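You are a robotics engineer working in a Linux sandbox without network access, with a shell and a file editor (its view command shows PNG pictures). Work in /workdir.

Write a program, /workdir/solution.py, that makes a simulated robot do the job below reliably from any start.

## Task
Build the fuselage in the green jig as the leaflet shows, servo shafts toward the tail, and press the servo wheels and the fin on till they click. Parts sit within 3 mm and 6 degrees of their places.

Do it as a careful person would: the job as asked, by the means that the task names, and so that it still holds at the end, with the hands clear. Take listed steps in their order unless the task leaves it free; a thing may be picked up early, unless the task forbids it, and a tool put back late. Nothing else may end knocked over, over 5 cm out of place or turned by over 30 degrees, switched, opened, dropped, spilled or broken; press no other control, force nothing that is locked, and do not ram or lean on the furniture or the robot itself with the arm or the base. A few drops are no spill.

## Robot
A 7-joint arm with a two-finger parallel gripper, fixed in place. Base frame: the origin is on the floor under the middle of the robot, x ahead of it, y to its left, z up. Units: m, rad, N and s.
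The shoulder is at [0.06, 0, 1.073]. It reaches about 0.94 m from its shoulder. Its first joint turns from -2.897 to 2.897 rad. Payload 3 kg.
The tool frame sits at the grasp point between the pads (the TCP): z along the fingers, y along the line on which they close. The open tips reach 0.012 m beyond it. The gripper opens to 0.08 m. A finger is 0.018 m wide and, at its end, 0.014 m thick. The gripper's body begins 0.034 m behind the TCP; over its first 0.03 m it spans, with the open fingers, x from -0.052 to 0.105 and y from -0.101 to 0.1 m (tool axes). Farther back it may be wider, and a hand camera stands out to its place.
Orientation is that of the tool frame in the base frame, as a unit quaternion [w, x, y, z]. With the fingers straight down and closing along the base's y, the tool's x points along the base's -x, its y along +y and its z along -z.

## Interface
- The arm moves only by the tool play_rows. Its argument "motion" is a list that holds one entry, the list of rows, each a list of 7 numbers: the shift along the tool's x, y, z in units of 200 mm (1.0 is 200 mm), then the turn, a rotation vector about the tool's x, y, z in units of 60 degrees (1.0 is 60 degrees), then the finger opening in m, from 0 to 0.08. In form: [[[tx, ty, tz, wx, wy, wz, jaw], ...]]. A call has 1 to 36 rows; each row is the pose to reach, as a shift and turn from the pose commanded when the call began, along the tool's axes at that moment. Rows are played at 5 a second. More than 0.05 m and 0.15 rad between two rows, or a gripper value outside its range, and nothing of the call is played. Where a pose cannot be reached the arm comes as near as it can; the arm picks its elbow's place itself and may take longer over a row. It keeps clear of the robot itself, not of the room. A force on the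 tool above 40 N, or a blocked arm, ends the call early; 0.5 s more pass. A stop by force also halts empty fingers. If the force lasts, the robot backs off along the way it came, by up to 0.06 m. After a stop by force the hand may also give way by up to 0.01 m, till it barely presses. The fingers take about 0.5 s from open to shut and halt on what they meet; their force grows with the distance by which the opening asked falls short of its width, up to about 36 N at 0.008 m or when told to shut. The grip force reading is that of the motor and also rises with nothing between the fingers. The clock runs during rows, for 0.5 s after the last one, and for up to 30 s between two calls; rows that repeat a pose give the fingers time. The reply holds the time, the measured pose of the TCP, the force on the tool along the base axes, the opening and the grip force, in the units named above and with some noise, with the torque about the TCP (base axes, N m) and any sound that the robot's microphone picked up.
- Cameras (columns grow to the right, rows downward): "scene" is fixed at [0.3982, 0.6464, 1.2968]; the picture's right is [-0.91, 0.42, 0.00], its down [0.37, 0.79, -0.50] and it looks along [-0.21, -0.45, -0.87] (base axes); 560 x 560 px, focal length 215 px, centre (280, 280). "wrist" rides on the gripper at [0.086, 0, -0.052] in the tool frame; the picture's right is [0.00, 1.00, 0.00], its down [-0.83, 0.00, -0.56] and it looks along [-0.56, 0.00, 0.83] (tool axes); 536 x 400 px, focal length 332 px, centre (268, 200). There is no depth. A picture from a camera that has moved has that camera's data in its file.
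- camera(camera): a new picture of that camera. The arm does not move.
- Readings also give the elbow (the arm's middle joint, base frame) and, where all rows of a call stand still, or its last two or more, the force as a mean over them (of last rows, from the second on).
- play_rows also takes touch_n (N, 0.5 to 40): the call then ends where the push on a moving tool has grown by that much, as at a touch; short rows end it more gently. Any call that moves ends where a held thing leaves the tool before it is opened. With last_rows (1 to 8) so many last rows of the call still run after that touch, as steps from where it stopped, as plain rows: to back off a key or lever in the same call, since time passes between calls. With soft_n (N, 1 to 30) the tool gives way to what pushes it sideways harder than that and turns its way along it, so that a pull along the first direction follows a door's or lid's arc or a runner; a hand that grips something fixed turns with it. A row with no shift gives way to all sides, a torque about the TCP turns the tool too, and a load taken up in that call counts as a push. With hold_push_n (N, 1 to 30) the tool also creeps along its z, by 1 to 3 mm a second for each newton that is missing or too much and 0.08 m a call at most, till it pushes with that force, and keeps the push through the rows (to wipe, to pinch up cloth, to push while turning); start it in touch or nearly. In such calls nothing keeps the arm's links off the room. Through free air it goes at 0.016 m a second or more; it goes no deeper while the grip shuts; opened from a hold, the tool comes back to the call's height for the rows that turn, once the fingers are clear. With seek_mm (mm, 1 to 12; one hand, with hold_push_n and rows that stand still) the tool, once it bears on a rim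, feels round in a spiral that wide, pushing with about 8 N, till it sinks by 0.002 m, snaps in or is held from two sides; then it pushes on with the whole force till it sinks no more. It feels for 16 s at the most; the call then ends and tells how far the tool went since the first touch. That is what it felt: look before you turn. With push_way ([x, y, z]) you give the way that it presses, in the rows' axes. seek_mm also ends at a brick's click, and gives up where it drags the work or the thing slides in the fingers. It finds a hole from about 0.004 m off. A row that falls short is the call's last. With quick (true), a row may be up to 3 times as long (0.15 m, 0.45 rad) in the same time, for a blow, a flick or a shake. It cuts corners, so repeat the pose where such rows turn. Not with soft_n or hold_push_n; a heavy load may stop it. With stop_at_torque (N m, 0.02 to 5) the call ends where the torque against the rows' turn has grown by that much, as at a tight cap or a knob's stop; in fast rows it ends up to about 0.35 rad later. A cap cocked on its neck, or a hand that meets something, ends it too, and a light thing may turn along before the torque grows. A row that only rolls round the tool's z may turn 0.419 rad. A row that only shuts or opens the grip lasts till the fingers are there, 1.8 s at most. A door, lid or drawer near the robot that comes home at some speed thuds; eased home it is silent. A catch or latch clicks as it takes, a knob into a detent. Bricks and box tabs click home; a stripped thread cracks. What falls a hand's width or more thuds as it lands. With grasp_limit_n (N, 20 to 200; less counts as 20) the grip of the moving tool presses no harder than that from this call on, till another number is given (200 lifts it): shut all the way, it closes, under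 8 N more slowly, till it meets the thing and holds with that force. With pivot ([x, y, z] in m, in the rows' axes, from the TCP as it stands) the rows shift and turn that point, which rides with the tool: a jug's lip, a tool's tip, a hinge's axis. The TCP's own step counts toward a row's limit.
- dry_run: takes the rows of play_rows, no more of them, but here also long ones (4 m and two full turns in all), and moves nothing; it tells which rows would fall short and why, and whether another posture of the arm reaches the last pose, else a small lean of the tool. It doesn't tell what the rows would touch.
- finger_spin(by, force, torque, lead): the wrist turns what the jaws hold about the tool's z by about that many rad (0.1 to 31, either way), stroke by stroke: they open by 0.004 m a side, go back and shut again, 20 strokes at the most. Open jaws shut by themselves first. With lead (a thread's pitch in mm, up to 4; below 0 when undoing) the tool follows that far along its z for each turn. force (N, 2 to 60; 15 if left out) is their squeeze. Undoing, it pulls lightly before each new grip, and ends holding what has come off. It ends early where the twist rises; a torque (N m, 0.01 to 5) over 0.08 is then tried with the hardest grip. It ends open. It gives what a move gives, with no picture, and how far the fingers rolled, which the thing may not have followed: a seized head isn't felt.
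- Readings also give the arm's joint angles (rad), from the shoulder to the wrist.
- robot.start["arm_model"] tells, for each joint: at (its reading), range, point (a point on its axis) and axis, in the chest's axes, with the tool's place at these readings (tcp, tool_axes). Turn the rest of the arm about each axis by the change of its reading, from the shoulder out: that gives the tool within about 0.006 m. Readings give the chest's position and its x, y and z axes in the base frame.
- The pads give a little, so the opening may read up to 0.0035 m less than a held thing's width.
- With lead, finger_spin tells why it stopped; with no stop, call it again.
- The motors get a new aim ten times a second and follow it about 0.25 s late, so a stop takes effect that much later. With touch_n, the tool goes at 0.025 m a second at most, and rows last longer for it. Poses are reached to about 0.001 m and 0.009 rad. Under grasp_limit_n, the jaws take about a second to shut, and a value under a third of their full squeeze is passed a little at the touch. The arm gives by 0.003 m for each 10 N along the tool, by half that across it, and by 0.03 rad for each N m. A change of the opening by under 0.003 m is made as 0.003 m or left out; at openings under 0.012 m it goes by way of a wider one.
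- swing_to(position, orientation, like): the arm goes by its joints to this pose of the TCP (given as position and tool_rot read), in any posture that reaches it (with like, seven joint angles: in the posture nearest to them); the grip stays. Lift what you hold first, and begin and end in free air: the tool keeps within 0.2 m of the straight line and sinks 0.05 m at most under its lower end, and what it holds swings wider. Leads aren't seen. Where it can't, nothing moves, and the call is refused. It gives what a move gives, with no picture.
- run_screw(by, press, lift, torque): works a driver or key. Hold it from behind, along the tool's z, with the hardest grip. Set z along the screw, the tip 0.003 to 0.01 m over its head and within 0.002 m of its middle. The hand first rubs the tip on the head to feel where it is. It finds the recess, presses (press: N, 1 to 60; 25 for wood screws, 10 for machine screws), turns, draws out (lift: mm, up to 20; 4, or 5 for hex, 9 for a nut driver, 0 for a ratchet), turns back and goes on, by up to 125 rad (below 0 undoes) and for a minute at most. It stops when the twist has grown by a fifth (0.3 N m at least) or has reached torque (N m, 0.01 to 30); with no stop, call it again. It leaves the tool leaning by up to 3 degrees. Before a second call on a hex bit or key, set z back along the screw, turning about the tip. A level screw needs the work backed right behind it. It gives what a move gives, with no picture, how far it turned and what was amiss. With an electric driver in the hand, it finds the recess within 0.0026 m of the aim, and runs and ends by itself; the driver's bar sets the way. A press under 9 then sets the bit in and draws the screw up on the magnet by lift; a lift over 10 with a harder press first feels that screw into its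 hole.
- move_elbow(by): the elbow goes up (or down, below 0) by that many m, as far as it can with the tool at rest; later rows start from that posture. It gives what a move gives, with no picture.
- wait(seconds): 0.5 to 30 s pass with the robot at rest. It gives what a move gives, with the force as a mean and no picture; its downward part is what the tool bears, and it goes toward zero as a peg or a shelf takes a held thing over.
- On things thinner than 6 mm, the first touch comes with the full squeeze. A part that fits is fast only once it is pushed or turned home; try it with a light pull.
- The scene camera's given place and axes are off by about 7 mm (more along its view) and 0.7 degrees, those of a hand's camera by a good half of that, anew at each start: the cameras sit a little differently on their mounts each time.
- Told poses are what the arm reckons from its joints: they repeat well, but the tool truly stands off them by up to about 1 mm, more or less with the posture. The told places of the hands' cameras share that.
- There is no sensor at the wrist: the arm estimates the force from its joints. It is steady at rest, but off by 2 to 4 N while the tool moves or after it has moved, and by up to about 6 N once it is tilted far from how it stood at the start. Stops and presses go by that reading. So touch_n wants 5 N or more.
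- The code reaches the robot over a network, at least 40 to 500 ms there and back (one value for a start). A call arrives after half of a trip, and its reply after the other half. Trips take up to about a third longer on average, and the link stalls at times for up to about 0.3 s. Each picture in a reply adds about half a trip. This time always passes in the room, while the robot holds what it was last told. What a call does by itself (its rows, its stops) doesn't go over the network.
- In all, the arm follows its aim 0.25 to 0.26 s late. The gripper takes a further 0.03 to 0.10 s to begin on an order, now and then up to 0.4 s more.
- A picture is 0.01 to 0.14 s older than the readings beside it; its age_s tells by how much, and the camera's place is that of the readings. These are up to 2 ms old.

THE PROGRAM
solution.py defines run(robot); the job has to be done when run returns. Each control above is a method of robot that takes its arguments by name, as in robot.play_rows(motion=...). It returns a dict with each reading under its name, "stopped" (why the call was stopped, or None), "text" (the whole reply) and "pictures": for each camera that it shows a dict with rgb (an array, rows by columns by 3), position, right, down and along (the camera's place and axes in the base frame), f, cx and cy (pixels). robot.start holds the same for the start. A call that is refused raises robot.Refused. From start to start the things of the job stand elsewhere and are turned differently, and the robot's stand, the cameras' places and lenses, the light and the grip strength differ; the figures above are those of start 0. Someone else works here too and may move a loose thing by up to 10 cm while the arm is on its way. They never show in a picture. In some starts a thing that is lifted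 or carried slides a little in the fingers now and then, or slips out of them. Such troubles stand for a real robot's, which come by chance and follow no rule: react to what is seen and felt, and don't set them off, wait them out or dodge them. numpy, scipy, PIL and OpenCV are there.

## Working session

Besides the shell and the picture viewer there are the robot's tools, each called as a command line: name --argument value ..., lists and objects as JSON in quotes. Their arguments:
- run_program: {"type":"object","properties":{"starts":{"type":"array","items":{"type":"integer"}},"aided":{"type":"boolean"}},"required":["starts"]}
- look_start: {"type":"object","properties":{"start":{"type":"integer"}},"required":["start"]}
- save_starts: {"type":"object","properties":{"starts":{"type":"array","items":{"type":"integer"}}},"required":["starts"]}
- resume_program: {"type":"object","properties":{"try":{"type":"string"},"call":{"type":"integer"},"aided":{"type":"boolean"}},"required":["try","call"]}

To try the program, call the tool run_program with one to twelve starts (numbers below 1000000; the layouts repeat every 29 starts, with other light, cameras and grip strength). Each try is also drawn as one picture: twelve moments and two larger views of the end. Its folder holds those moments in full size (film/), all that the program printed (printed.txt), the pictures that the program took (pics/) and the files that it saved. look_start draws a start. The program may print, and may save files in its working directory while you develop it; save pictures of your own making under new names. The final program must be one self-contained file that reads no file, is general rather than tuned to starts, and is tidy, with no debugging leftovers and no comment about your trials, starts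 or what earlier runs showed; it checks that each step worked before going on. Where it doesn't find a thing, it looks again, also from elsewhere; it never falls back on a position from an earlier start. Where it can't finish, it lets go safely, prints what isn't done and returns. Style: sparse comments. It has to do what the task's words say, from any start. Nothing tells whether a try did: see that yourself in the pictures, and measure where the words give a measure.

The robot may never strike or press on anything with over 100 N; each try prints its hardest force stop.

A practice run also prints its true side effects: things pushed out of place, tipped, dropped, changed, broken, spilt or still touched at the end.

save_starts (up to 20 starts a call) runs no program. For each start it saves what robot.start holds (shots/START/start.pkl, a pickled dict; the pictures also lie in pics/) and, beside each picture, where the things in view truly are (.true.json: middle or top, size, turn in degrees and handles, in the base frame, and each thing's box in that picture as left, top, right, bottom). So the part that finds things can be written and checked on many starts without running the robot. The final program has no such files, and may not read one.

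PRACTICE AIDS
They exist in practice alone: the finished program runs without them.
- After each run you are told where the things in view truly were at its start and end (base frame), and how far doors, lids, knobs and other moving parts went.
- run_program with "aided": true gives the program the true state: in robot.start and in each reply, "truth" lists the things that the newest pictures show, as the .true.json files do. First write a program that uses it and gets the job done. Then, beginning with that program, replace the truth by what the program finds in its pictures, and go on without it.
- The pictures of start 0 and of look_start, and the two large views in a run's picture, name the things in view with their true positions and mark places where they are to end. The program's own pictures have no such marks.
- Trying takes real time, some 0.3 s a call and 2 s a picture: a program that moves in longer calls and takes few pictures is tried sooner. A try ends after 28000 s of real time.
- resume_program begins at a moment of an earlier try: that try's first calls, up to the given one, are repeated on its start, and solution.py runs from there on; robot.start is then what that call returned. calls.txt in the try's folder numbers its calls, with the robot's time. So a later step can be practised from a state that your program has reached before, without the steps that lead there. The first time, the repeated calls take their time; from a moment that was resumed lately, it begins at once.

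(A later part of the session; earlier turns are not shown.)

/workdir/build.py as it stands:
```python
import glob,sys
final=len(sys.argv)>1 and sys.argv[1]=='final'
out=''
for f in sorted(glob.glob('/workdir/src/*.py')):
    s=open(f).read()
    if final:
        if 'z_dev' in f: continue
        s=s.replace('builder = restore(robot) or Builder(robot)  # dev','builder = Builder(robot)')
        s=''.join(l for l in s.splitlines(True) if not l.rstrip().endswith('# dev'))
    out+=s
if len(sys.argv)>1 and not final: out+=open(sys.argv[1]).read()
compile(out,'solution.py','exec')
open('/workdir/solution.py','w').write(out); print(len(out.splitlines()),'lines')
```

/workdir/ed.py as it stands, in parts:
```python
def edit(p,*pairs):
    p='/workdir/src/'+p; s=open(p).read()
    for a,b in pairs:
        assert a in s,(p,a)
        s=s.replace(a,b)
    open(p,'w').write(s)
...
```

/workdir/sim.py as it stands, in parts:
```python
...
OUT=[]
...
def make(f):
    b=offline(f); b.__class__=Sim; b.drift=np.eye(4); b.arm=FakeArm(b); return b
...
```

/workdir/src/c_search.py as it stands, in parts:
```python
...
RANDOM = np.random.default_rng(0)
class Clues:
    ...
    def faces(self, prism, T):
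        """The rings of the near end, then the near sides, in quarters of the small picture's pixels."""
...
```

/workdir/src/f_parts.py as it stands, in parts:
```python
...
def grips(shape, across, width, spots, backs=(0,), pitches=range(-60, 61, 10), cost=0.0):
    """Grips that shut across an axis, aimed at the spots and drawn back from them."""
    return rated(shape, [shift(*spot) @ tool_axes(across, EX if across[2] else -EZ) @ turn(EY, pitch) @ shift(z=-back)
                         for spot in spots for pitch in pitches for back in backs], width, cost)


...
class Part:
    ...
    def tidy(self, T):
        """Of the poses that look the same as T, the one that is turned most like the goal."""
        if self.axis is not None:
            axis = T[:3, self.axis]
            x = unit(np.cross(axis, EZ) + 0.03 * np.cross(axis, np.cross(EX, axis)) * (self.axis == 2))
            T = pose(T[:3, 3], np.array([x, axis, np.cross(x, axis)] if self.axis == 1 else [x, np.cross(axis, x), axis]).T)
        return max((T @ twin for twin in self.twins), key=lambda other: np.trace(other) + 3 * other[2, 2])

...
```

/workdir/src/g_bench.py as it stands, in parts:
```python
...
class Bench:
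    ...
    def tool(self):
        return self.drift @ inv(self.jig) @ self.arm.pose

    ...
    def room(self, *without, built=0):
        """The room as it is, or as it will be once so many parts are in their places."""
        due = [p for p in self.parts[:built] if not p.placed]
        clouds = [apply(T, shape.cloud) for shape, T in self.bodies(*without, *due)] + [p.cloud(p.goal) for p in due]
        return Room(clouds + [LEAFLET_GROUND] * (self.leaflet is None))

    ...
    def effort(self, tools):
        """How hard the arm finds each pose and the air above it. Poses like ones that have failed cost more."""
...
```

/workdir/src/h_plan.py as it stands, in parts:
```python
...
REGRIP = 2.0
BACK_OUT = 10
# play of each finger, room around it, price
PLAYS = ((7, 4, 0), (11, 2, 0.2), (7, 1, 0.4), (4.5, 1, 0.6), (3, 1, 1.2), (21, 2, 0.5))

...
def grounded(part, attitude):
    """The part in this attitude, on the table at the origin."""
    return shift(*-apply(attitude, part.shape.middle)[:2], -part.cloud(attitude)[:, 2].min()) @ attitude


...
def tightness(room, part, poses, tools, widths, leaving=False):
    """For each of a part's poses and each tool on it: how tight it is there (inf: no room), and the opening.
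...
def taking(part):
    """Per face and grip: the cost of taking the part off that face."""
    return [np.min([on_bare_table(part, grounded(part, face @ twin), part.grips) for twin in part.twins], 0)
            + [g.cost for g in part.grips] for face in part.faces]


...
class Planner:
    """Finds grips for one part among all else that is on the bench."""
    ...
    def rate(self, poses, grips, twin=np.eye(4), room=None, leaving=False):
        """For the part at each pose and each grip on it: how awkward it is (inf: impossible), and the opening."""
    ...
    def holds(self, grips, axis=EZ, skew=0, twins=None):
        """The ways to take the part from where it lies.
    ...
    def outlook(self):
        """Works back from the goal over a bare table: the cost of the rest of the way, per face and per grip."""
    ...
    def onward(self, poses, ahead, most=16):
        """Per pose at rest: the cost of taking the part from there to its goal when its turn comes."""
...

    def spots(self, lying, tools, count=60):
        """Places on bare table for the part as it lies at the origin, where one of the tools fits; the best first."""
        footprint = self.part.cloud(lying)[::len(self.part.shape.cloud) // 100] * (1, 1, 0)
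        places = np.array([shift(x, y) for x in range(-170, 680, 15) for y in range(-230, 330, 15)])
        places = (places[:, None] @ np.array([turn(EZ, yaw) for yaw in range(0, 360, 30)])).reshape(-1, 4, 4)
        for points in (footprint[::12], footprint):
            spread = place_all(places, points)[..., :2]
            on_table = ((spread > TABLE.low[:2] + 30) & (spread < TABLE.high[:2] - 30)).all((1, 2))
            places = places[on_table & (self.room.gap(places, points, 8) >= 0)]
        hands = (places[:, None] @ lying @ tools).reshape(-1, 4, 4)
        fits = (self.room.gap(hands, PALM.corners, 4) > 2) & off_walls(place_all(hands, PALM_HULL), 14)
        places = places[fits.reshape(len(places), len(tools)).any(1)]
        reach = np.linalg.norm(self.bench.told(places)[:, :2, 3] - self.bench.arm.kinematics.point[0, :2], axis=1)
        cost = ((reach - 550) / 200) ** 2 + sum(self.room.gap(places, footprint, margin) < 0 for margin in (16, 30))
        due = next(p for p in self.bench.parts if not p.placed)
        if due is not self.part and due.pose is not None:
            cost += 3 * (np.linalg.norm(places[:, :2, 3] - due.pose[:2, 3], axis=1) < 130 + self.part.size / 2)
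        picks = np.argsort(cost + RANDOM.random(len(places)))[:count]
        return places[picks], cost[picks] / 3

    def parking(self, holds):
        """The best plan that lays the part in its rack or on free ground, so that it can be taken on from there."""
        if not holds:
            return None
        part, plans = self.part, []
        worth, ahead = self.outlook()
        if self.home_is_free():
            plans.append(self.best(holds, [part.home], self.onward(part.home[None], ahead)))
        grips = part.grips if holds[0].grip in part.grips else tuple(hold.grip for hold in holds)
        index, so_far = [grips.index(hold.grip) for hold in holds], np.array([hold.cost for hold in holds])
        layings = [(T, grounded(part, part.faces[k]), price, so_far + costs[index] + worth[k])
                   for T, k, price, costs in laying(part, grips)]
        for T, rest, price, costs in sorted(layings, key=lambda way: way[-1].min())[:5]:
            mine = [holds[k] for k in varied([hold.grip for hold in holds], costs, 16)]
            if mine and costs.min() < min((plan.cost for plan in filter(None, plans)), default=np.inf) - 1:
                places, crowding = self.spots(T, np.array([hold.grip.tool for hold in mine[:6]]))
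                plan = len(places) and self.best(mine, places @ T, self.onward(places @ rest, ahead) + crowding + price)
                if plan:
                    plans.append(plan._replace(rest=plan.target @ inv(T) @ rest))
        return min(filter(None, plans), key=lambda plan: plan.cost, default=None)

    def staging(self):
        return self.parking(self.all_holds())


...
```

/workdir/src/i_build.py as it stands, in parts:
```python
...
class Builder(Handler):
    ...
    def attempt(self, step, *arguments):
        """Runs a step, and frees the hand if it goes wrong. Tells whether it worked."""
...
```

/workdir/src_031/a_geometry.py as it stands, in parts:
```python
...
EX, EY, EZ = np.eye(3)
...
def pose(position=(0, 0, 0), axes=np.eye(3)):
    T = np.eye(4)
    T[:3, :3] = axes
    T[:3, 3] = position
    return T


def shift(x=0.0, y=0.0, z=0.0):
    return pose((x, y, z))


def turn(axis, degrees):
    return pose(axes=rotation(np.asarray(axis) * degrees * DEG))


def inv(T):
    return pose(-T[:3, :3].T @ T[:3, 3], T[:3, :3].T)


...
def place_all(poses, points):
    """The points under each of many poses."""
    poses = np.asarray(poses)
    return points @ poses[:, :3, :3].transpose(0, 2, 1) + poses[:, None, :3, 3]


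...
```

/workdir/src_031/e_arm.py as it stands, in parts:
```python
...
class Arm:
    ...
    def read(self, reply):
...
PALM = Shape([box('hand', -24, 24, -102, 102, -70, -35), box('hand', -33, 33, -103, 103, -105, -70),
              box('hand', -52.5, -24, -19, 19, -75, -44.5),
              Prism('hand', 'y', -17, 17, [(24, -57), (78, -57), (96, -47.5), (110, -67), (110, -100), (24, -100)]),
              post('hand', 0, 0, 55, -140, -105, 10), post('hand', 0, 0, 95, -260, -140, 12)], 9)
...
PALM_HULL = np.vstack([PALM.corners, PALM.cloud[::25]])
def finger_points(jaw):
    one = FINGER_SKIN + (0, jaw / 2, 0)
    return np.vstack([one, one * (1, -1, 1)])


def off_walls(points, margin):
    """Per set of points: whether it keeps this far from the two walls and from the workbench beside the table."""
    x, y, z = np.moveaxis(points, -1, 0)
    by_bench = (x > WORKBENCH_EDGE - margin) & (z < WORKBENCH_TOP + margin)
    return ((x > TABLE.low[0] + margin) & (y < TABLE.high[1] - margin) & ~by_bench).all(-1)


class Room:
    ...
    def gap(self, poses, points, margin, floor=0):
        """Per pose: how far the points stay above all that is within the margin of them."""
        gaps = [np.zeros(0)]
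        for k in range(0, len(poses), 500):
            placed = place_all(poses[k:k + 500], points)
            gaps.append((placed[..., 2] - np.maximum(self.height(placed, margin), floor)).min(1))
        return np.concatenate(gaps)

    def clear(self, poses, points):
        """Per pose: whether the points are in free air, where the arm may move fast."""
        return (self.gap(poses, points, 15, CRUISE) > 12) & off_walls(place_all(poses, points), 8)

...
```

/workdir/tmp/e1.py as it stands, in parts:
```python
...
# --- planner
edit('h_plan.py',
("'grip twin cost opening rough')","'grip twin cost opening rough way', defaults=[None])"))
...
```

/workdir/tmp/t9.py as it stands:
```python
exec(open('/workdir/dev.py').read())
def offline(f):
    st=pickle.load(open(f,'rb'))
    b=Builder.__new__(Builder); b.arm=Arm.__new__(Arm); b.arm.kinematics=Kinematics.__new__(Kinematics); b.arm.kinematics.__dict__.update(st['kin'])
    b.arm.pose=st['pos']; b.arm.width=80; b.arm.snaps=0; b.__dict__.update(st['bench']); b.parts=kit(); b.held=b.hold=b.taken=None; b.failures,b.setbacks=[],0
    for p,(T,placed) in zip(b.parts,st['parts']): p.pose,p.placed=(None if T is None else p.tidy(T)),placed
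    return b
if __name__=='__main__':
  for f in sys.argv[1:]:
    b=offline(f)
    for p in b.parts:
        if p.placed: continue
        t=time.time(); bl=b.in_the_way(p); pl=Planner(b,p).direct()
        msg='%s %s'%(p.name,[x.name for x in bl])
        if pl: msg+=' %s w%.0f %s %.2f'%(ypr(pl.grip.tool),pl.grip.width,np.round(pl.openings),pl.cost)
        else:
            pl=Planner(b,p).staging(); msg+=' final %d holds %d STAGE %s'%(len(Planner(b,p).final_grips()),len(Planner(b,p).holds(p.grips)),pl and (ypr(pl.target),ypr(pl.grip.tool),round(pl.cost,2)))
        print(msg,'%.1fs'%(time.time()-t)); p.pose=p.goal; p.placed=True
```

```bash
cd /workdir && export OMP_NUM_THREADS=1 PYTHONWARNINGS=ignore; cat > tmp/w5.py <<'EOF'
__name__='y'
exec(open('/workdir/sim.py').read())
import glob
b=make([f for f in sorted(glob.glob('runs/031_start133/state*.pkl')) if int(f[-8:-4])<797][-1])
p=b.parts[12]
pl=Planner(b,p); worth,ahead=pl.outlook()
print('worth',np.round(worth,1))
tk=taking(p)[3]
for k in np.argsort(tk+ahead)[:6]:
    g=p.grips[k]; print(k,ypr(g.tool),'take %.1f ahead %.1f'%(tk[k],ahead[k]))
best=np.argsort(tk+ahead)[0]; g=p.grips[best]
for pos in [(-95,40),(300,-150),(560,100)]:
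    p.pose=p.tidy(shift(*pos,0)@grounded(p,turn(EX,180)))
    print(ypr(p.pose), ypr(grounded(p,p.faces[3])))
    pl=Planner(b,p)
    for tw in p.twins:
        c,o=tightness(pl.room,p,p.pose[None],(tw@g.tool)[None],np.array([g.width]))
        hand=p.pose@tw@g.tool
        print('  ',ypr(hand),c[0],b.effort(hand[None]),off_walls(place_all(hand[None],PALM_HULL),14), pl.room.gap(hand[None],finger_points(21),0))
EOF
timeout 500 python3 tmp/w5.py
```

```text
worth [ 3.   3.8  6.5 15.4]
1488 (0.0 3.4 -6.2 | -90.0 50.0 0.0) take 5.1 ahead 8.4
1500 (0.0 3.4 -7.2 | -90.0 50.0 0.0) take 5.7 ahead 8.4
1464 (0.0 2.1 -6.4 | -90.0 45.0 0.0) take 4.6 ahead 11.2
1398 (0.0 -1.8 -6.5 | 90.0 -30.0 0.0) take 3.8 ahead 12.3
1476 (0.0 2.1 -7.4 | -90.0 45.0 0.0) take 5.3 ahead 11.2
1410 (0.0 -1.8 -7.5 | 90.0 -30.0 0.0) take 4.2 ahead 12.3
(-95.0 40.0 9.0 | 0.0 0.0 180.0) (0.0 0.0 9.0 | 0.0 0.0 180.0)
   (-95.0 36.6 15.2 | 90.0 -50.0 180.0) [inf] [inf] [False] [0.6]
   (-96.7 37.0 15.2 | 60.0 -50.0 180.0) [2.44081633] [inf] [False] [0.6]
   (-98.0 38.3 15.2 | 30.0 -50.0 180.0) [2.44081633] [inf] [False] [0.6]
   (-98.4 40.0 15.2 | 0.0 -50.0 180.0) [2.44081633] [inf] [False] [0.6]
   (-98.0 41.7 15.2 | -30.0 -50.0 180.0) [2.44081633] [inf] [False] [0.6]
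   (-96.7 43.0 15.2 | -60.0 -50.0 180.0) [2.44081633] [inf] [False] [0.6]
   (-95.0 43.4 15.2 | -90.0 -50.0 180.0) [2.44081633] [0.] [False] [0.6]
   (-93.3 43.0 15.2 | -120.0 -50.0 -180.0) [inf] [0.] [ True] [0.6]
   (-92.0 41.7 15.2 | -150.0 -50.0 -180.0) [inf] [0.14136101] [ True] [0.6]
   (-91.6 40.0 15.2 | -180.0 -50.0 -180.0) [inf] [0.70442735] [ True] [0.6]
   (-92.0 38.3 15.2 | 150.0 -50.0 -180.0) [inf] [inf] [ True] [0.6]
   (-93.3 37.0 15.2 | 120.0 -50.0 180.0) [inf] [inf] [ True] [0.6]
(300.0 -150.0 9.0 | 0.0 0.0 180.0) (0.0 0.0 9.0 | 0.0 0.0 180.0)
   (300.0 -153.4 15.2 | 90.0 -50.0 180.0) [inf] [inf] [ True] [-3.99313261]
   (298.3 -153.0 15.2 | 60.0 -50.0 180.0) [inf] [inf] [ True] [0.6]
   (297.0 -151.7 15.2 | 30.0 -50.0 180.0) [inf] [inf] [ True] [0.6]
   (296.6 -150.0 15.2 | 0.0 -50.0 180.0) [inf] [inf] [ True] [0.6]
   (297.0 -148.3 15.2 | -30.0 -50.0 180.0) [inf] [0.35267225] [ True] [0.6]
   (298.3 -147.0 15.2 | -60.0 -50.0 180.0) [inf] [0.] [ True] [0.6]
   (300.0 -146.6 15.2 | -90.0 -50.0 180.0) [inf] [0.] [ True] [0.6]
   (301.7 -147.0 15.2 | -120.0 -50.0 -180.0) [inf] [0.] [ True] [0.6]
   (303.0 -148.3 15.2 | -150.0 -50.0 -180.0) [inf] [0.] [ True] [-4.01027204]
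   (303.4 -150.0 15.2 | -180.0 -50.0 -180.0) [inf] [0.] [ True] [0.6]
   (303.0 -151.7 15.2 | 150.0 -50.0 -180.0) [inf] [0.46193248] [ True] [0.6]
   (301.7 -153.0 15.2 | 120.0 -50.0 180.0) [inf] [inf] [ True] [0.01792013]
(560.0 100.0 9.0 | 0.0 0.0 180.0) (0.0 0.0 9.0 | 0.0 0.0 180.0)
   (560.0 96.6 15.2 | 90.0 -50.0 180.0) [inf] [inf] [ True] [-3.70020589]
   (558.3 97.0 15.2 | 60.0 -50.0 180.0) [inf] [inf] [ True] [-2.27512168]
   (557.0 98.3 15.2 | 30.0 -50.0 180.0) [inf] [2.09043926] [ True] [-2.27512168]
   (556.6 100.0 15.2 | 0.0 -50.0 180.0) [inf] [0.5495559] [ True] [-2.25093334]
   (557.0 101.7 15.2 | -30.0 -50.0 180.0) [inf] [0.11326416] [ True] [-13.09394043]
   (558.3 103.0 15.2 | -60.0 -50.0 180.0) [inf] [inf] [ True] [-23.32990733]
   (560.0 103.4 15.2 | -90.0 -50.0 180.0) [inf] [inf] [ True] [-35.7532748]
   (561.7 103.0 15.2 | -120.0 -50.0 -180.0) [inf] [inf] [ True] [-57.4641524]
   (563.0 101.7 15.2 | -150.0 -50.0 -180.0) [inf] [inf] [False] [-2.27512168]
   (563.4 100.0 15.2 | -180.0 -50.0 -180.0) [inf] [inf] [False] [-9.10352733]
   (563.0 98.3 15.2 | 150.0 -50.0 -180.0) [inf] [0.] [False] [-57.27538258]
   (561.7 97.0 15.2 | 120.0 -50.0 180.0) [inf] [0.32778834] [ True] [-23.14502208]
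```

```bash
cd /workdir && export OMP_NUM_THREADS=1 PYTHONWARNINGS=ignore; cat > tmp/w6.py <<'EOF'
__name__='y'
exec(open('/workdir/sim.py').read())
import glob,io,contextlib
VERB=True
for pos in [(-95,40),(300,-150),(560,100),(150,-140)]:
    b=make([f for f in sorted(glob.glob('runs/031_start133/state*.pkl')) if int(f[-8:-4])<797][-1])
    p=b.parts[12]
    p.pose=p.tidy(shift(*pos,0)@grounded(p,turn(EX,180)))
    OUT.clear(); t=time.time(); b.setbacks=0
    for k in range(6):
        if p.placed: break
        with contextlib.redirect_stdout(io.StringIO()): b.attempt(b.advance,p)
    print(pos,p.placed,'%.0fs'%(time.time()-t)); print('\n'.join(x[:170] for x in OUT),flush=True)
EOF
timeout 550 python3 tmp/w6.py
```

```text
(-95, 40) False 64s
   aside servo wheel (-95.0 40.0 9.0|-120.0 0.0 180.0) (0.0 0.0 -3.6|-150.0 0.0 0.0) 21 35.00 35.00 False None 2.49 18.32
   aside servo wheel (-95.0 25.0 9.0|-120.0 0.0 180.0) (0.0 0.0 -3.6|-150.0 0.0 0.0) 21 35.00 35.00 False None 2.49 18.32
   aside servo wheel (-94.5 39.7 10.4|-120.0 0.0 172.0) (0.0 -6.8 -5.0|-90.0 10.0 0.0) 21 35.00 35.00 False None 3.01 19.22
   aside servo wheel (-95.0 25.0 9.0|-120.0 0.0 180.0) (0.0 0.0 -3.6|-150.0 0.0 0.0) 21 35.00 35.00 False None 2.49 18.32
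   aside servo wheel (-109.5 114.7 10.4|-120.0 0.0 172.0) (0.0 0.0 -3.6|-90.0 0.0 0.0) 21 35.00 35.00 False None 2.49 19.19
   aside servo wheel (-65.0 164.5 11.6|0.0 0.0 98.0) (0.0 3.4 -6.2|-90.0 50.0 0.0) 21 35.00 35.00 False None 5.08 14.85
(300, -150) False 51s
   aside servo wheel (-95.0 40.0 9.0|-120.0 0.0 180.0) (5.9 3.4 -5.0|-150.0 -10.0 0.0) 21 35.00 35.00 False None 3.25 19.16
   aside servo wheel (-95.0 40.0 9.0|-120.0 0.0 180.0) (0.0 0.0 -3.6|-150.0 0.0 0.0) 21 35.00 35.00 False None 2.49 18.32
   aside servo wheel (-95.0 40.0 9.0|-120.0 0.0 180.0) (0.0 0.0 -3.6|-150.0 0.0 0.0) 21 35.00 35.00 False None 2.49 18.32
   aside servo wheel (-95.0 40.0 9.0|-120.0 0.0 180.0) (0.0 0.0 -3.6|-150.0 0.0 0.0) 21 35.00 35.00 False None 2.49 18.32
   aside servo wheel (-95.5 40.3 10.4|-120.0 0.0 -172.0) (0.0 6.8 -5.0|-90.0 -10.0 0.0) 21 35.00 35.00 False None 3.01 19.22
   aside servo wheel (-95.0 25.0 9.0|-120.0 0.0 180.0) (0.0 0.0 -3.6|-150.0 0.0 0.0) 21 35.00 35.00 False None 2.49 18.32
(560, 100) True 27s
   aside servo wheel (-110.0 100.6 10.4|180.0 0.0 -172.0) (-6.4 -2.3 -7.7|-160.4 0.0 -0.0) 9.00 23.00 23.00 True [-36.0, 0.0, 0.0] 3.83 20.12
   aside servo wheel (-65.0 155.5 11.6|180.0 0.0 98.0) (0.0 3.4 -6.2|-90.0 50.0 0.0) 21 35.00 35.00 False None 5.08 14.78
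   plan servo wheel (230.5 17.0 74.0|0.0 0.0 0.0) (6.0 3.5 11.2|-150.0 -60.0 180.0) 21 35.00 35.00 False None 1.80 4.74
(150, -140) True 23s
   aside servo wheel (-110.0 115.0 9.0|180.0 0.0 180.0) (4.4 -0.0 -6.0|-0.0 20.0 0.0) 21 35.00 35.00 False None 3.34 19.55
   aside servo wheel (-65.0 164.5 11.6|0.0 0.0 98.0) (0.0 3.4 -6.2|-90.0 50.0 0.0) 21 35.00 35.00 False None 5.08 14.85
   plan servo wheel (230.5 17.0 74.0|0.0 0.0 0.0) (6.0 3.5 11.2|-150.0 -60.0 180.0) 21 35.00 35.00 False None 2.75 5.69
```

```bash
cd /workdir && export OMP_NUM_THREADS=1 PYTHONWARNINGS=ignore; cat > tmp/w7.py <<'EOF'
__name__='y'
exec(open('/workdir/sim.py').read())
import glob,io,contextlib
b=make([f for f in sorted(glob.glob('runs/031_start133/state*.pkl')) if int(f[-8:-4])<797][-1])
for p in b.parts:
    if not p.placed: print(p.name,ypr(p.pose))
p=b.parts[12]
p.pose=shift(-95,40,9)@turn(EZ,-120)@turn(EX,180)
pl=Planner(b,p); worth,ahead=pl.outlook()
print(pl.onward(p.pose[None],ahead), pl.onward(np.array([p.pose,p.pose]),ahead))
h=pl.holds(p.grips); print(len(h),sorted({(round(math.degrees(math.acos(x.grip.tool[2,2])))) for x in h}))
p.pose=p.tidy(p.pose)
pl=Planner(b,p);h=pl.holds(p.grips); print(len(h),sorted({(round(math.degrees(math.acos(x.grip.tool[2,2])))) for x in h}))
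EOF
timeout 550 python3 tmp/w7.py
```

```text
servo wheel (376.6 -65.7 13.4 | 36.8 -26.4 -119.3)
servo wheel (581.1 -79.0 4.0 | 0.9 -0.0 0.0)
dowel (409.8 -80.8 20.1 | 89.9 0.0 -0.7)
dowel (410.1 -120.7 19.9 | 90.0 0.0 0.0)
hatch (621.1 220.6 4.9 | 20.4 0.2 -0.1)
tailplane (409.9 -185.0 13.9 | 89.9 -0.8 0.6)
fin (600.1 115.4 3.9 | -0.1 -0.2 0.1)
[20.31682519] [20.31682519 20.31682519]
360 [0, 5, 10, 15, 20, 25]
360 [0, 5, 10, 15, 20, 25]
```

```bash
cd /workdir && export OMP_NUM_THREADS=1 PYTHONWARNINGS=ignore; cat > tmp/w7.py <<'EOF'
__name__='y'
exec(open('/workdir/sim.py').read())
import glob,io,contextlib
b=make([f for f in sorted(glob.glob('runs/031_start133/state*.pkl')) if int(f[-8:-4])<797][-1])
p=b.parts[12]
p.pose=p.tidy(shift(-95,40,9)@turn(EZ,-120)@turn(EX,180))
pl=Planner(b,p); worth,ahead=pl.outlook()
old=pl.onward
def spy(poses,ahead,most=16):
    r=old(poses,ahead,most)
    for k in np.argsort(r)[:4]: print('  on',ypr(poses[k]),r[k], old(poses[k:k+1],ahead))
    return r
pl.onward=spy
plan=pl.staging(); print(ypr(plan.target),ypr(plan.rest),plan.cost)
EOF
timeout 550 python3 tmp/w7.py
```

```text
  on (-95.0 40.0 9.0 | -120.0 0.0 180.0) 15.430238545526073 [15.43023855]
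  on (-95.0 25.0 9.0 | -120.0 0.0 180.0) 15.430238545526073 [15.43023855]
  on (-50.0 175.0 9.0 | 90.0 0.0 180.0) 18.431312157148554 [18.43131216]
  on (-5.0 175.0 9.0 | 30.0 0.0 180.0) 18.51348104916646 [18.51348105]
(-95.0 40.0 9.0 | -120.0 0.0 180.0) (-95.0 40.0 9.0 | -120.0 0.0 180.0) 18.317034248459798
```

```bash
cd /workdir && export OMP_NUM_THREADS=1 PYTHONWARNINGS=ignore; cat > tmp/w7.py <<'EOF'
__name__='y'
exec(open('/workdir/sim.py').read())
import glob,io,contextlib
b=make([f for f in sorted(glob.glob('runs/031_start133/state*.pkl')) if int(f[-8:-4])<797][-1])
p=b.parts[12]
A=shift(-95,40)@turn(EZ,240)@grounded(p,p.faces[3]); B=shift(-95,40,9)@turn(EZ,-120)@turn(EX,180)
print(np.abs(A-B).max())
p.pose=A
pl=Planner(b,p); worth,ahead=pl.outlook()
gs=[g for g,a in zip(p.grips,ahead) if a<9 and g.tool[2,2]>0.5]
for T in (A,B):
    print(pl.onward(T[None],ahead))
    for tw in p.twins[:4]:
        c,o=pl.rate([T],gs,tw)
        for g,x in zip(gs,c[0]):
            if np.isfinite(x):
                hand=T@tw@g.tool; print('  ',ypr(hand),x, pl.room.gap(hand[None],PALM.cloud,4), pl.room.gap(hand[None],PALM.corners,4), place_all(hand[None],PALM_HULL)[0,:,0].min())
EOF
timeout 550 python3 tmp/w7.py
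```

```text
1.7763568394002505e-15
[15.43023855]
   (-95.0 43.4 15.2 | -90.0 -50.0 180.0) 2.440816326530612 [3.59456667] [3.59456667] -197.99999999999997
   (-95.0 43.4 16.2 | -90.0 -50.0 180.0) 2.440816326530612 [4.59456667] [4.59456667] -197.99999999999997
[20.31682519]
```

```bash
cd /workdir && export OMP_NUM_THREADS=1 PYTHONWARNINGS=ignore; python3 - <<'EOF'
from ed import *
edit('h_plan.py',
("""                places, crowding = self.spots(T, np.array([hold.grip.tool for hold in mine[:6]]))
                plan = len(places) and self.best(mine, places @ T, self.onward(places @ rest, ahead) + crowding + price)
                if plan:
                    plans.append(plan._replace(rest=plan.target @ inv(T) @ rest))
""",
"""                places, crowding = self.spots(T, np.array([hold.grip.tool for hold in mine[:6]]))
                if len(places):
                    onward = self.onward((SCATTER[:, None] @ places @ rest).reshape(-1, 4, 4), ahead).reshape(len(SCATTER), -1)
                    plan = self.best(mine, places @ T, onward.max(0) + crowding + price)
                    plans.append(plan and plan._replace(rest=plan.target @ inv(T) @ rest))
"""),
("BACK_OUT = 10\n", "BACK_OUT = 10\nSCATTER = np.array([shift(5, 0), shift(-3, 4), shift(-3, -4)])\n"),
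("""    def spots(self, lying, tools, count=60):""", """    def spots(self, lying, tools):"""),
("""        picks = np.argsort(cost + RANDOM.random(len(places)))[:count]
""", """        picks = np.argsort(cost + RANDOM.random(len(places)))[:60 if self.part.size > 25 else 200]
"""))
EOF
timeout 550 python3 tmp/w6.py
```

```text
(-95, 40) True 86s
   aside servo wheel (-109.5 114.7 10.4|150.0 -8.0 180.0) (0.0 0.0 -3.6|180.0 0.0 0.0) 21 35.00 35.00 False None 2.49 19.19
   aside servo wheel (-65.0 155.5 11.6|180.0 0.0 98.0) (0.0 3.4 -6.2|-90.0 50.0 0.0) 21 35.00 35.00 False None 5.08 14.81
   plan servo wheel (230.5 17.0 74.0|0.0 0.0 0.0) (6.0 3.5 11.2|-150.0 -60.0 180.0) 21 35.00 35.00 False None 1.80 4.74
(300, -150) True 41s
   aside servo wheel (-110.0 115.0 9.0|-150.0 0.0 180.0) (3.4 5.9 -5.0|-120.0 -10.0 0.0) 21 35.00 35.00 False None 3.25 19.22
   aside servo wheel (-65.0 155.5 11.6|180.0 0.0 98.0) (0.0 3.4 -6.2|-90.0 50.0 0.0) 21 35.00 35.00 False None 5.08 14.81
   plan servo wheel (230.5 17.0 74.0|0.0 0.0 0.0) (6.0 3.5 11.2|-150.0 -60.0 180.0) 21 35.00 35.00 False None 1.80 4.74
(560, 100) True 42s
   aside servo wheel (-110.0 115.0 9.0|-150.0 0.0 180.0) (-4.8 -1.5 -7.7|-162.6 0.0 -0.0) 9.00 23.00 23.00 True [-36.0, 0.0, 0.0] 3.89 19.37
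   aside servo wheel (-65.0 155.5 11.6|180.0 0.0 98.0) (0.0 3.4 -6.2|-90.0 50.0 0.0) 21 35.00 35.00 False None 5.08 14.81
   plan servo wheel (230.5 17.0 74.0|0.0 0.0 0.0) (6.0 3.5 11.2|-150.0 -60.0 180.0) 21 35.00 35.00 False None 1.80 4.74
(150, -140) True 41s
   aside servo wheel (-110.0 115.0 9.0|-150.0 0.0 180.0) (4.4 -0.0 -6.0|-0.0 20.0 0.0) 21 35.00 35.00 False None 3.34 19.55
   aside servo wheel (-65.0 155.5 11.6|180.0 0.0 98.0) (0.0 3.4 -6.2|-90.0 50.0 0.0) 21 35.00 35.00 False None 5.08 14.81
   plan servo wheel (230.5 17.0 74.0|0.0 0.0 0.0) (6.0 3.5 11.2|-150.0 -60.0 180.0) 21 35.00 35.00 False None 1.80 4.74
```

```bash
cd /workdir && cp -r src src_032 && python3 build.py final && grep -n "dev\|log(\|note(" solution.py | head; head -30 solution.py
```

```text
2586 lines
545:        logs = np.log(small + 6)
556:        dx, dy = (cv2.Sobel(np.log(view.smooth + 20), -1, *way) / 8 for way in ((1, 0), (0, 1)))
849:            light = np.log(sample(view.smooth[..., 1], view.project(points)) + 10)
865:            light = np.log(sample(view.smooth[..., 1], view.project(points)) + 10)
963:        spots = [cv2.morphologyEx(np.log(view.smooth.min(2) + 10), cv2.MORPH_BLACKHAT, np.ones((size, size))) for view in views]
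1254:    return [Grip(tool @ flip, width, cost + 0.6 * math.log(1 + 100 / area) + lever / 80 + out_of_sight(shape, tool @ flip))
"""Builds the model fuselage in its jig.

Lengths are in mm. Poses are 4x4 matrices, mostly in the jig's frame: x from the
nose slot to the tail, y toward the rack of formers, z up from the table.
"""
import collections
import functools
import itertools
import math

import cv2
import numpy as np
from scipy.optimize import least_squares
from scipy.spatial import cKDTree
from scipy.spatial.transform import Rotation

EX, EY, EZ = np.eye(3)
DEG = math.pi / 180


# ---------------------------------------------------------------- poses

def unit(v):
    v = np.asarray(v, float)
    return v / np.maximum(np.linalg.norm(v, axis=-1, keepdims=True), 1e-12)


def rotation(vector):
    return cv2.Rodrigues(np.asarray(vector, float))[0]
```

run_program --starts '[146,164]'

```text
start 146: the program ran to its end; ended at 1867 s after 1104 calls; force stops 0; side effects: none; picture: runs/032_start146/film.png
truly, at the start (base frame, m): forked former middle [0.292, 0.641, 0.781], turned 45.0 degrees; firewall middle [0.371, 0.562, 0.772], turned 45.0 degrees; low former middle [0.45, 0.483, 0.768], turned 45.0 degrees; window former middle [0.529, 0.404, 0.781], turned 45.0 degrees; nose hatch middle [0.77, 0.432, 0.754], turned -78.0 degrees; wing dowel middle [0.433, 0.182, 0.759], turned 45.0 degrees; wing dowel middle [0.461, 0.21, 0.759], turned 45.0 degrees; fuselage side middle [0.171, 0.334, 0.779], turned -45.0 degrees; fuselage side middle [0.203, 0.366, 0.779], turned -45.0 degrees; tail boom middle [0.229, 0.503, 0.771], turned 112.0 degrees; tailplane middle [0.387, 0.136, 0.754], turned 45.0 degrees; micro servo middle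 [0.479, 0.06, 0.759], turned -62.0 degrees; micro servo middle [0.508, 0.144, 0.756], turned -127.0 degrees; small battery middle [0.601, 0.155, 0.76], turned 27.0 degrees; receiver middle [0.681, 0.093, 0.765], turned -129.0 degrees; servo plate middle [0.413, 0.111, 0.757], turned -123.0 degrees
truly, at the end (base frame, m): forked former middle [0.355, 0.429, 0.782], turned -45.0 degrees; firewall middle [0.228, 0.557, 0.773], turned 135.0 degrees; low former middle [0.419, 0.366, 0.769], turned -45.0 degrees; window former middle [0.292, 0.493, 0.782], turned -45.0 degrees; nose hatch middle [0.256, 0.529, 0.809], turned -45.0 degrees; wing dowel middle [0.343, 0.441, 0.812], turned 135.0 degrees; wing dowel middle [0.303, 0.48, 0.812], turned -45.0 degrees; fuselage side middle [0.345, 0.483, 0.789], turned -45.0 degrees; fuselage side middle [0.301, 0.439, 0.789], turned -45.0 degrees; tail boom middle [0.46, 0.324, 0.79], turned -45.0 degrees; tailplane middle [0.556, 0.229, 0.793], turned -45.0 degrees; micro servo middle [0.374, 0.385, 0.802], turned -45.0 degrees; micro servo middle [0.398, 0.409, 0.802], turned -45.0 degrees; small battery middle [0.26, 0.524, 0.775], turned -45.0 degrees; receiver middle [0.324, 0.462, 0.78], turned 135.0 degrees; servo plate middle [0.386, 0.397, 0.8], turned -45.0 degrees
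The fuselage is built.

start 164: the program ran to its end; ended at 2053 s after 1182 calls; force stops 0; side effects: none; picture: runs/032_start164/film.png
truly, at the start (base frame, m): forked former middle [0.151, 0.783, 0.781], turned 45.0 degrees; firewall middle [0.23, 0.704, 0.772], turned 45.0 degrees; low former middle [0.309, 0.624, 0.768], turned 45.0 degrees; window former middle [0.388, 0.545, 0.781], turned 45.0 degrees; nose hatch middle [0.628, 0.59, 0.754], turned 119.0 degrees; wing dowel middle [0.32, 0.351, 0.759], turned 45.0 degrees; fuselage side middle [0.002, 0.452, 0.773], turned -44.0 degrees; fuselage side middle [0.024, 0.517, 0.777], turned -49.0 degrees; tail boom middle [0.099, 0.547, 0.772], turned -45.0 degrees; tailplane middle [0.256, 0.272, 0.754], turned 48.0 degrees; micro servo middle [0.33, 0.144, 0.756], turned 90.0 degrees; micro servo middle [0.587, 0.262, 0.76], turned -13.0 degrees; small battery middle [0.421, 0.297, 0.756], turned 40.0 degrees; receiver middle [0.545, 0.436, 0.748], turned -173.0 degrees; servo plate middle [0.27, 0.256, 0.757], turned 123.0 degrees; servo wheel middle [0.456, 0.245, 0.748], turned -40.0 degrees
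truly, at the end (base frame, m): forked former middle [0.214, 0.57, 0.782], turned -45.0 degrees; firewall middle [0.087, 0.698, 0.773], turned 135.0 degrees; low former middle [0.278, 0.507, 0.769], turned 135.0 degrees; window former middle [0.151, 0.634, 0.782], turned -45.0 degrees; nose hatch middle [0.115, 0.67, 0.809], turned -45.0 degrees; wing dowel middle [0.202, 0.582, 0.812], turned -45.0 degrees; wing dowel middle [0.162, 0.621, 0.812], turned -45.0 degrees; fuselage side middle [0.204, 0.624, 0.789], turned -45.0 degrees; fuselage side middle [0.16, 0.58, 0.789], turned -45.0 degrees; tail boom middle [0.32, 0.465, 0.79], turned -45.0 degrees; tailplane middle [0.415, 0.37, 0.793], turned -45.0 degrees; micro servo middle [0.257, 0.55, 0.802], turned -44.0 degrees; micro servo middle [0.232, 0.526, 0.802], turned -45.0 degrees; small battery middle [0.119, 0.666, 0.775], turned 135.0 degrees; receiver middle [0.183, 0.603, 0.78], turned -45.0 degrees; servo plate middle [0.245, 0.538, 0.801], turned 135.0 degrees
truly, parts that move: vice jaw slides from 0 (shut) to 80 (open) mm: 0 at the start, 0 to 0 on the way, 0 at the end
The fuselage is built.
```

View /workdir/runs/032_start164/film.png

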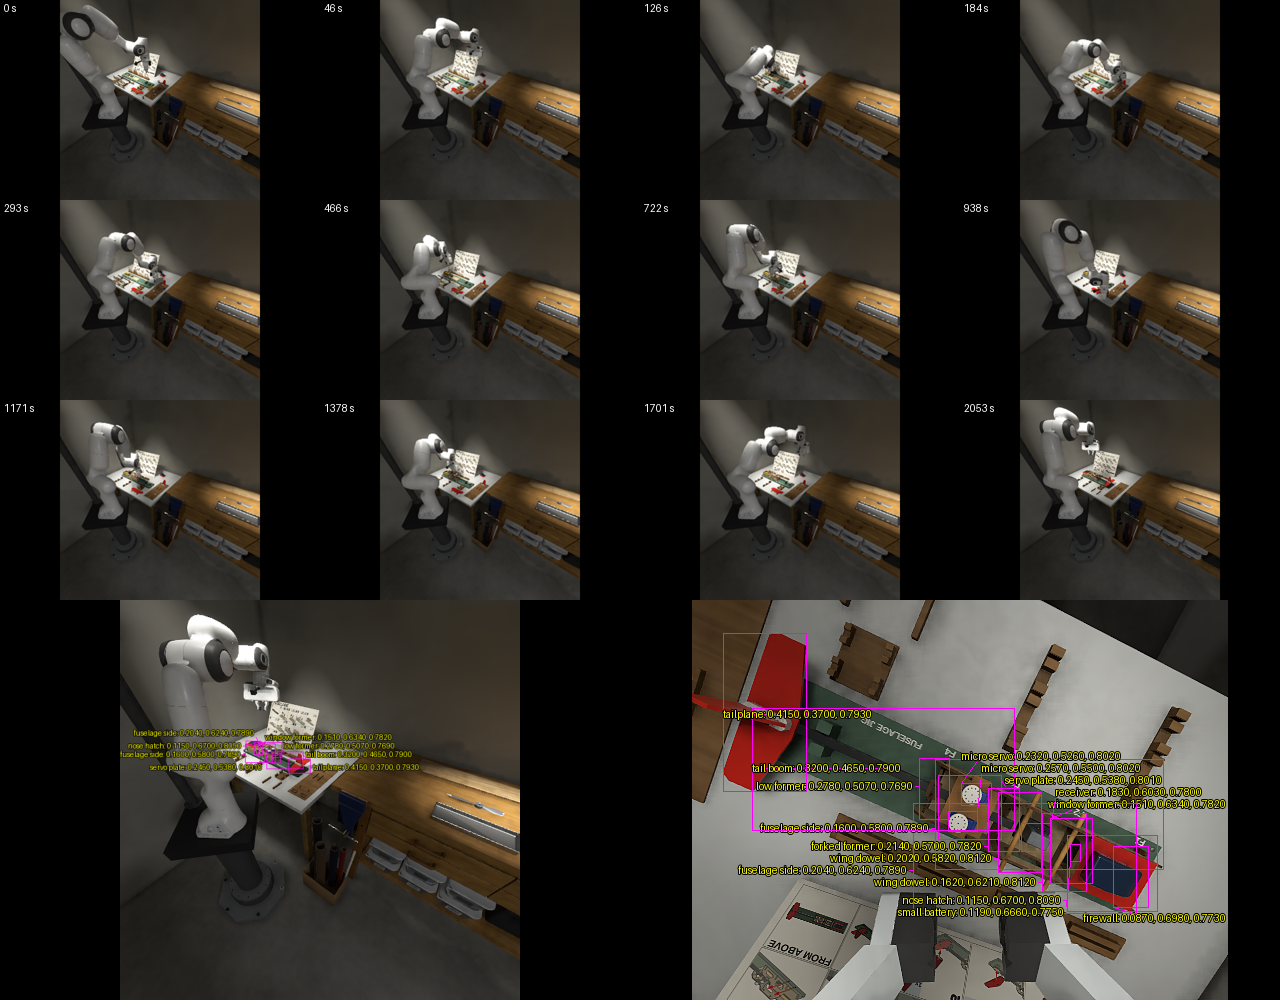

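```bash
cd /workdir; ls runs/032_start164 runs/032_start164/film; cat runs/032_start164/printed.txt; ls runs/032_start164/pics | wc -l; df -h /workdir | tail -1
```

```text
runs/032_start164:
calls.txt
film
film.png
pics
printed.txt
solution.py

runs/032_start164/film:
00_0s.png
01_46s.png
02_126s.png
03_184s.png
04_293s.png
05_466s.png
06_722s.png
07_938s.png
08_1171s.png
09_1378s.png
10_1701s.png
11_2053s.png
The fuselage is built.
404
/dev/vda        252G  9.3G   72G  12% /
```

```bash
cd /workdir && cp solution.py final_032.py && python3 build.py && echo "(n==0)*(0.3 if i<8 else 0.6 if i in (12,13) else 0)" > DROP && echo "i>13" > STOP
```

```text
2714 lines
```

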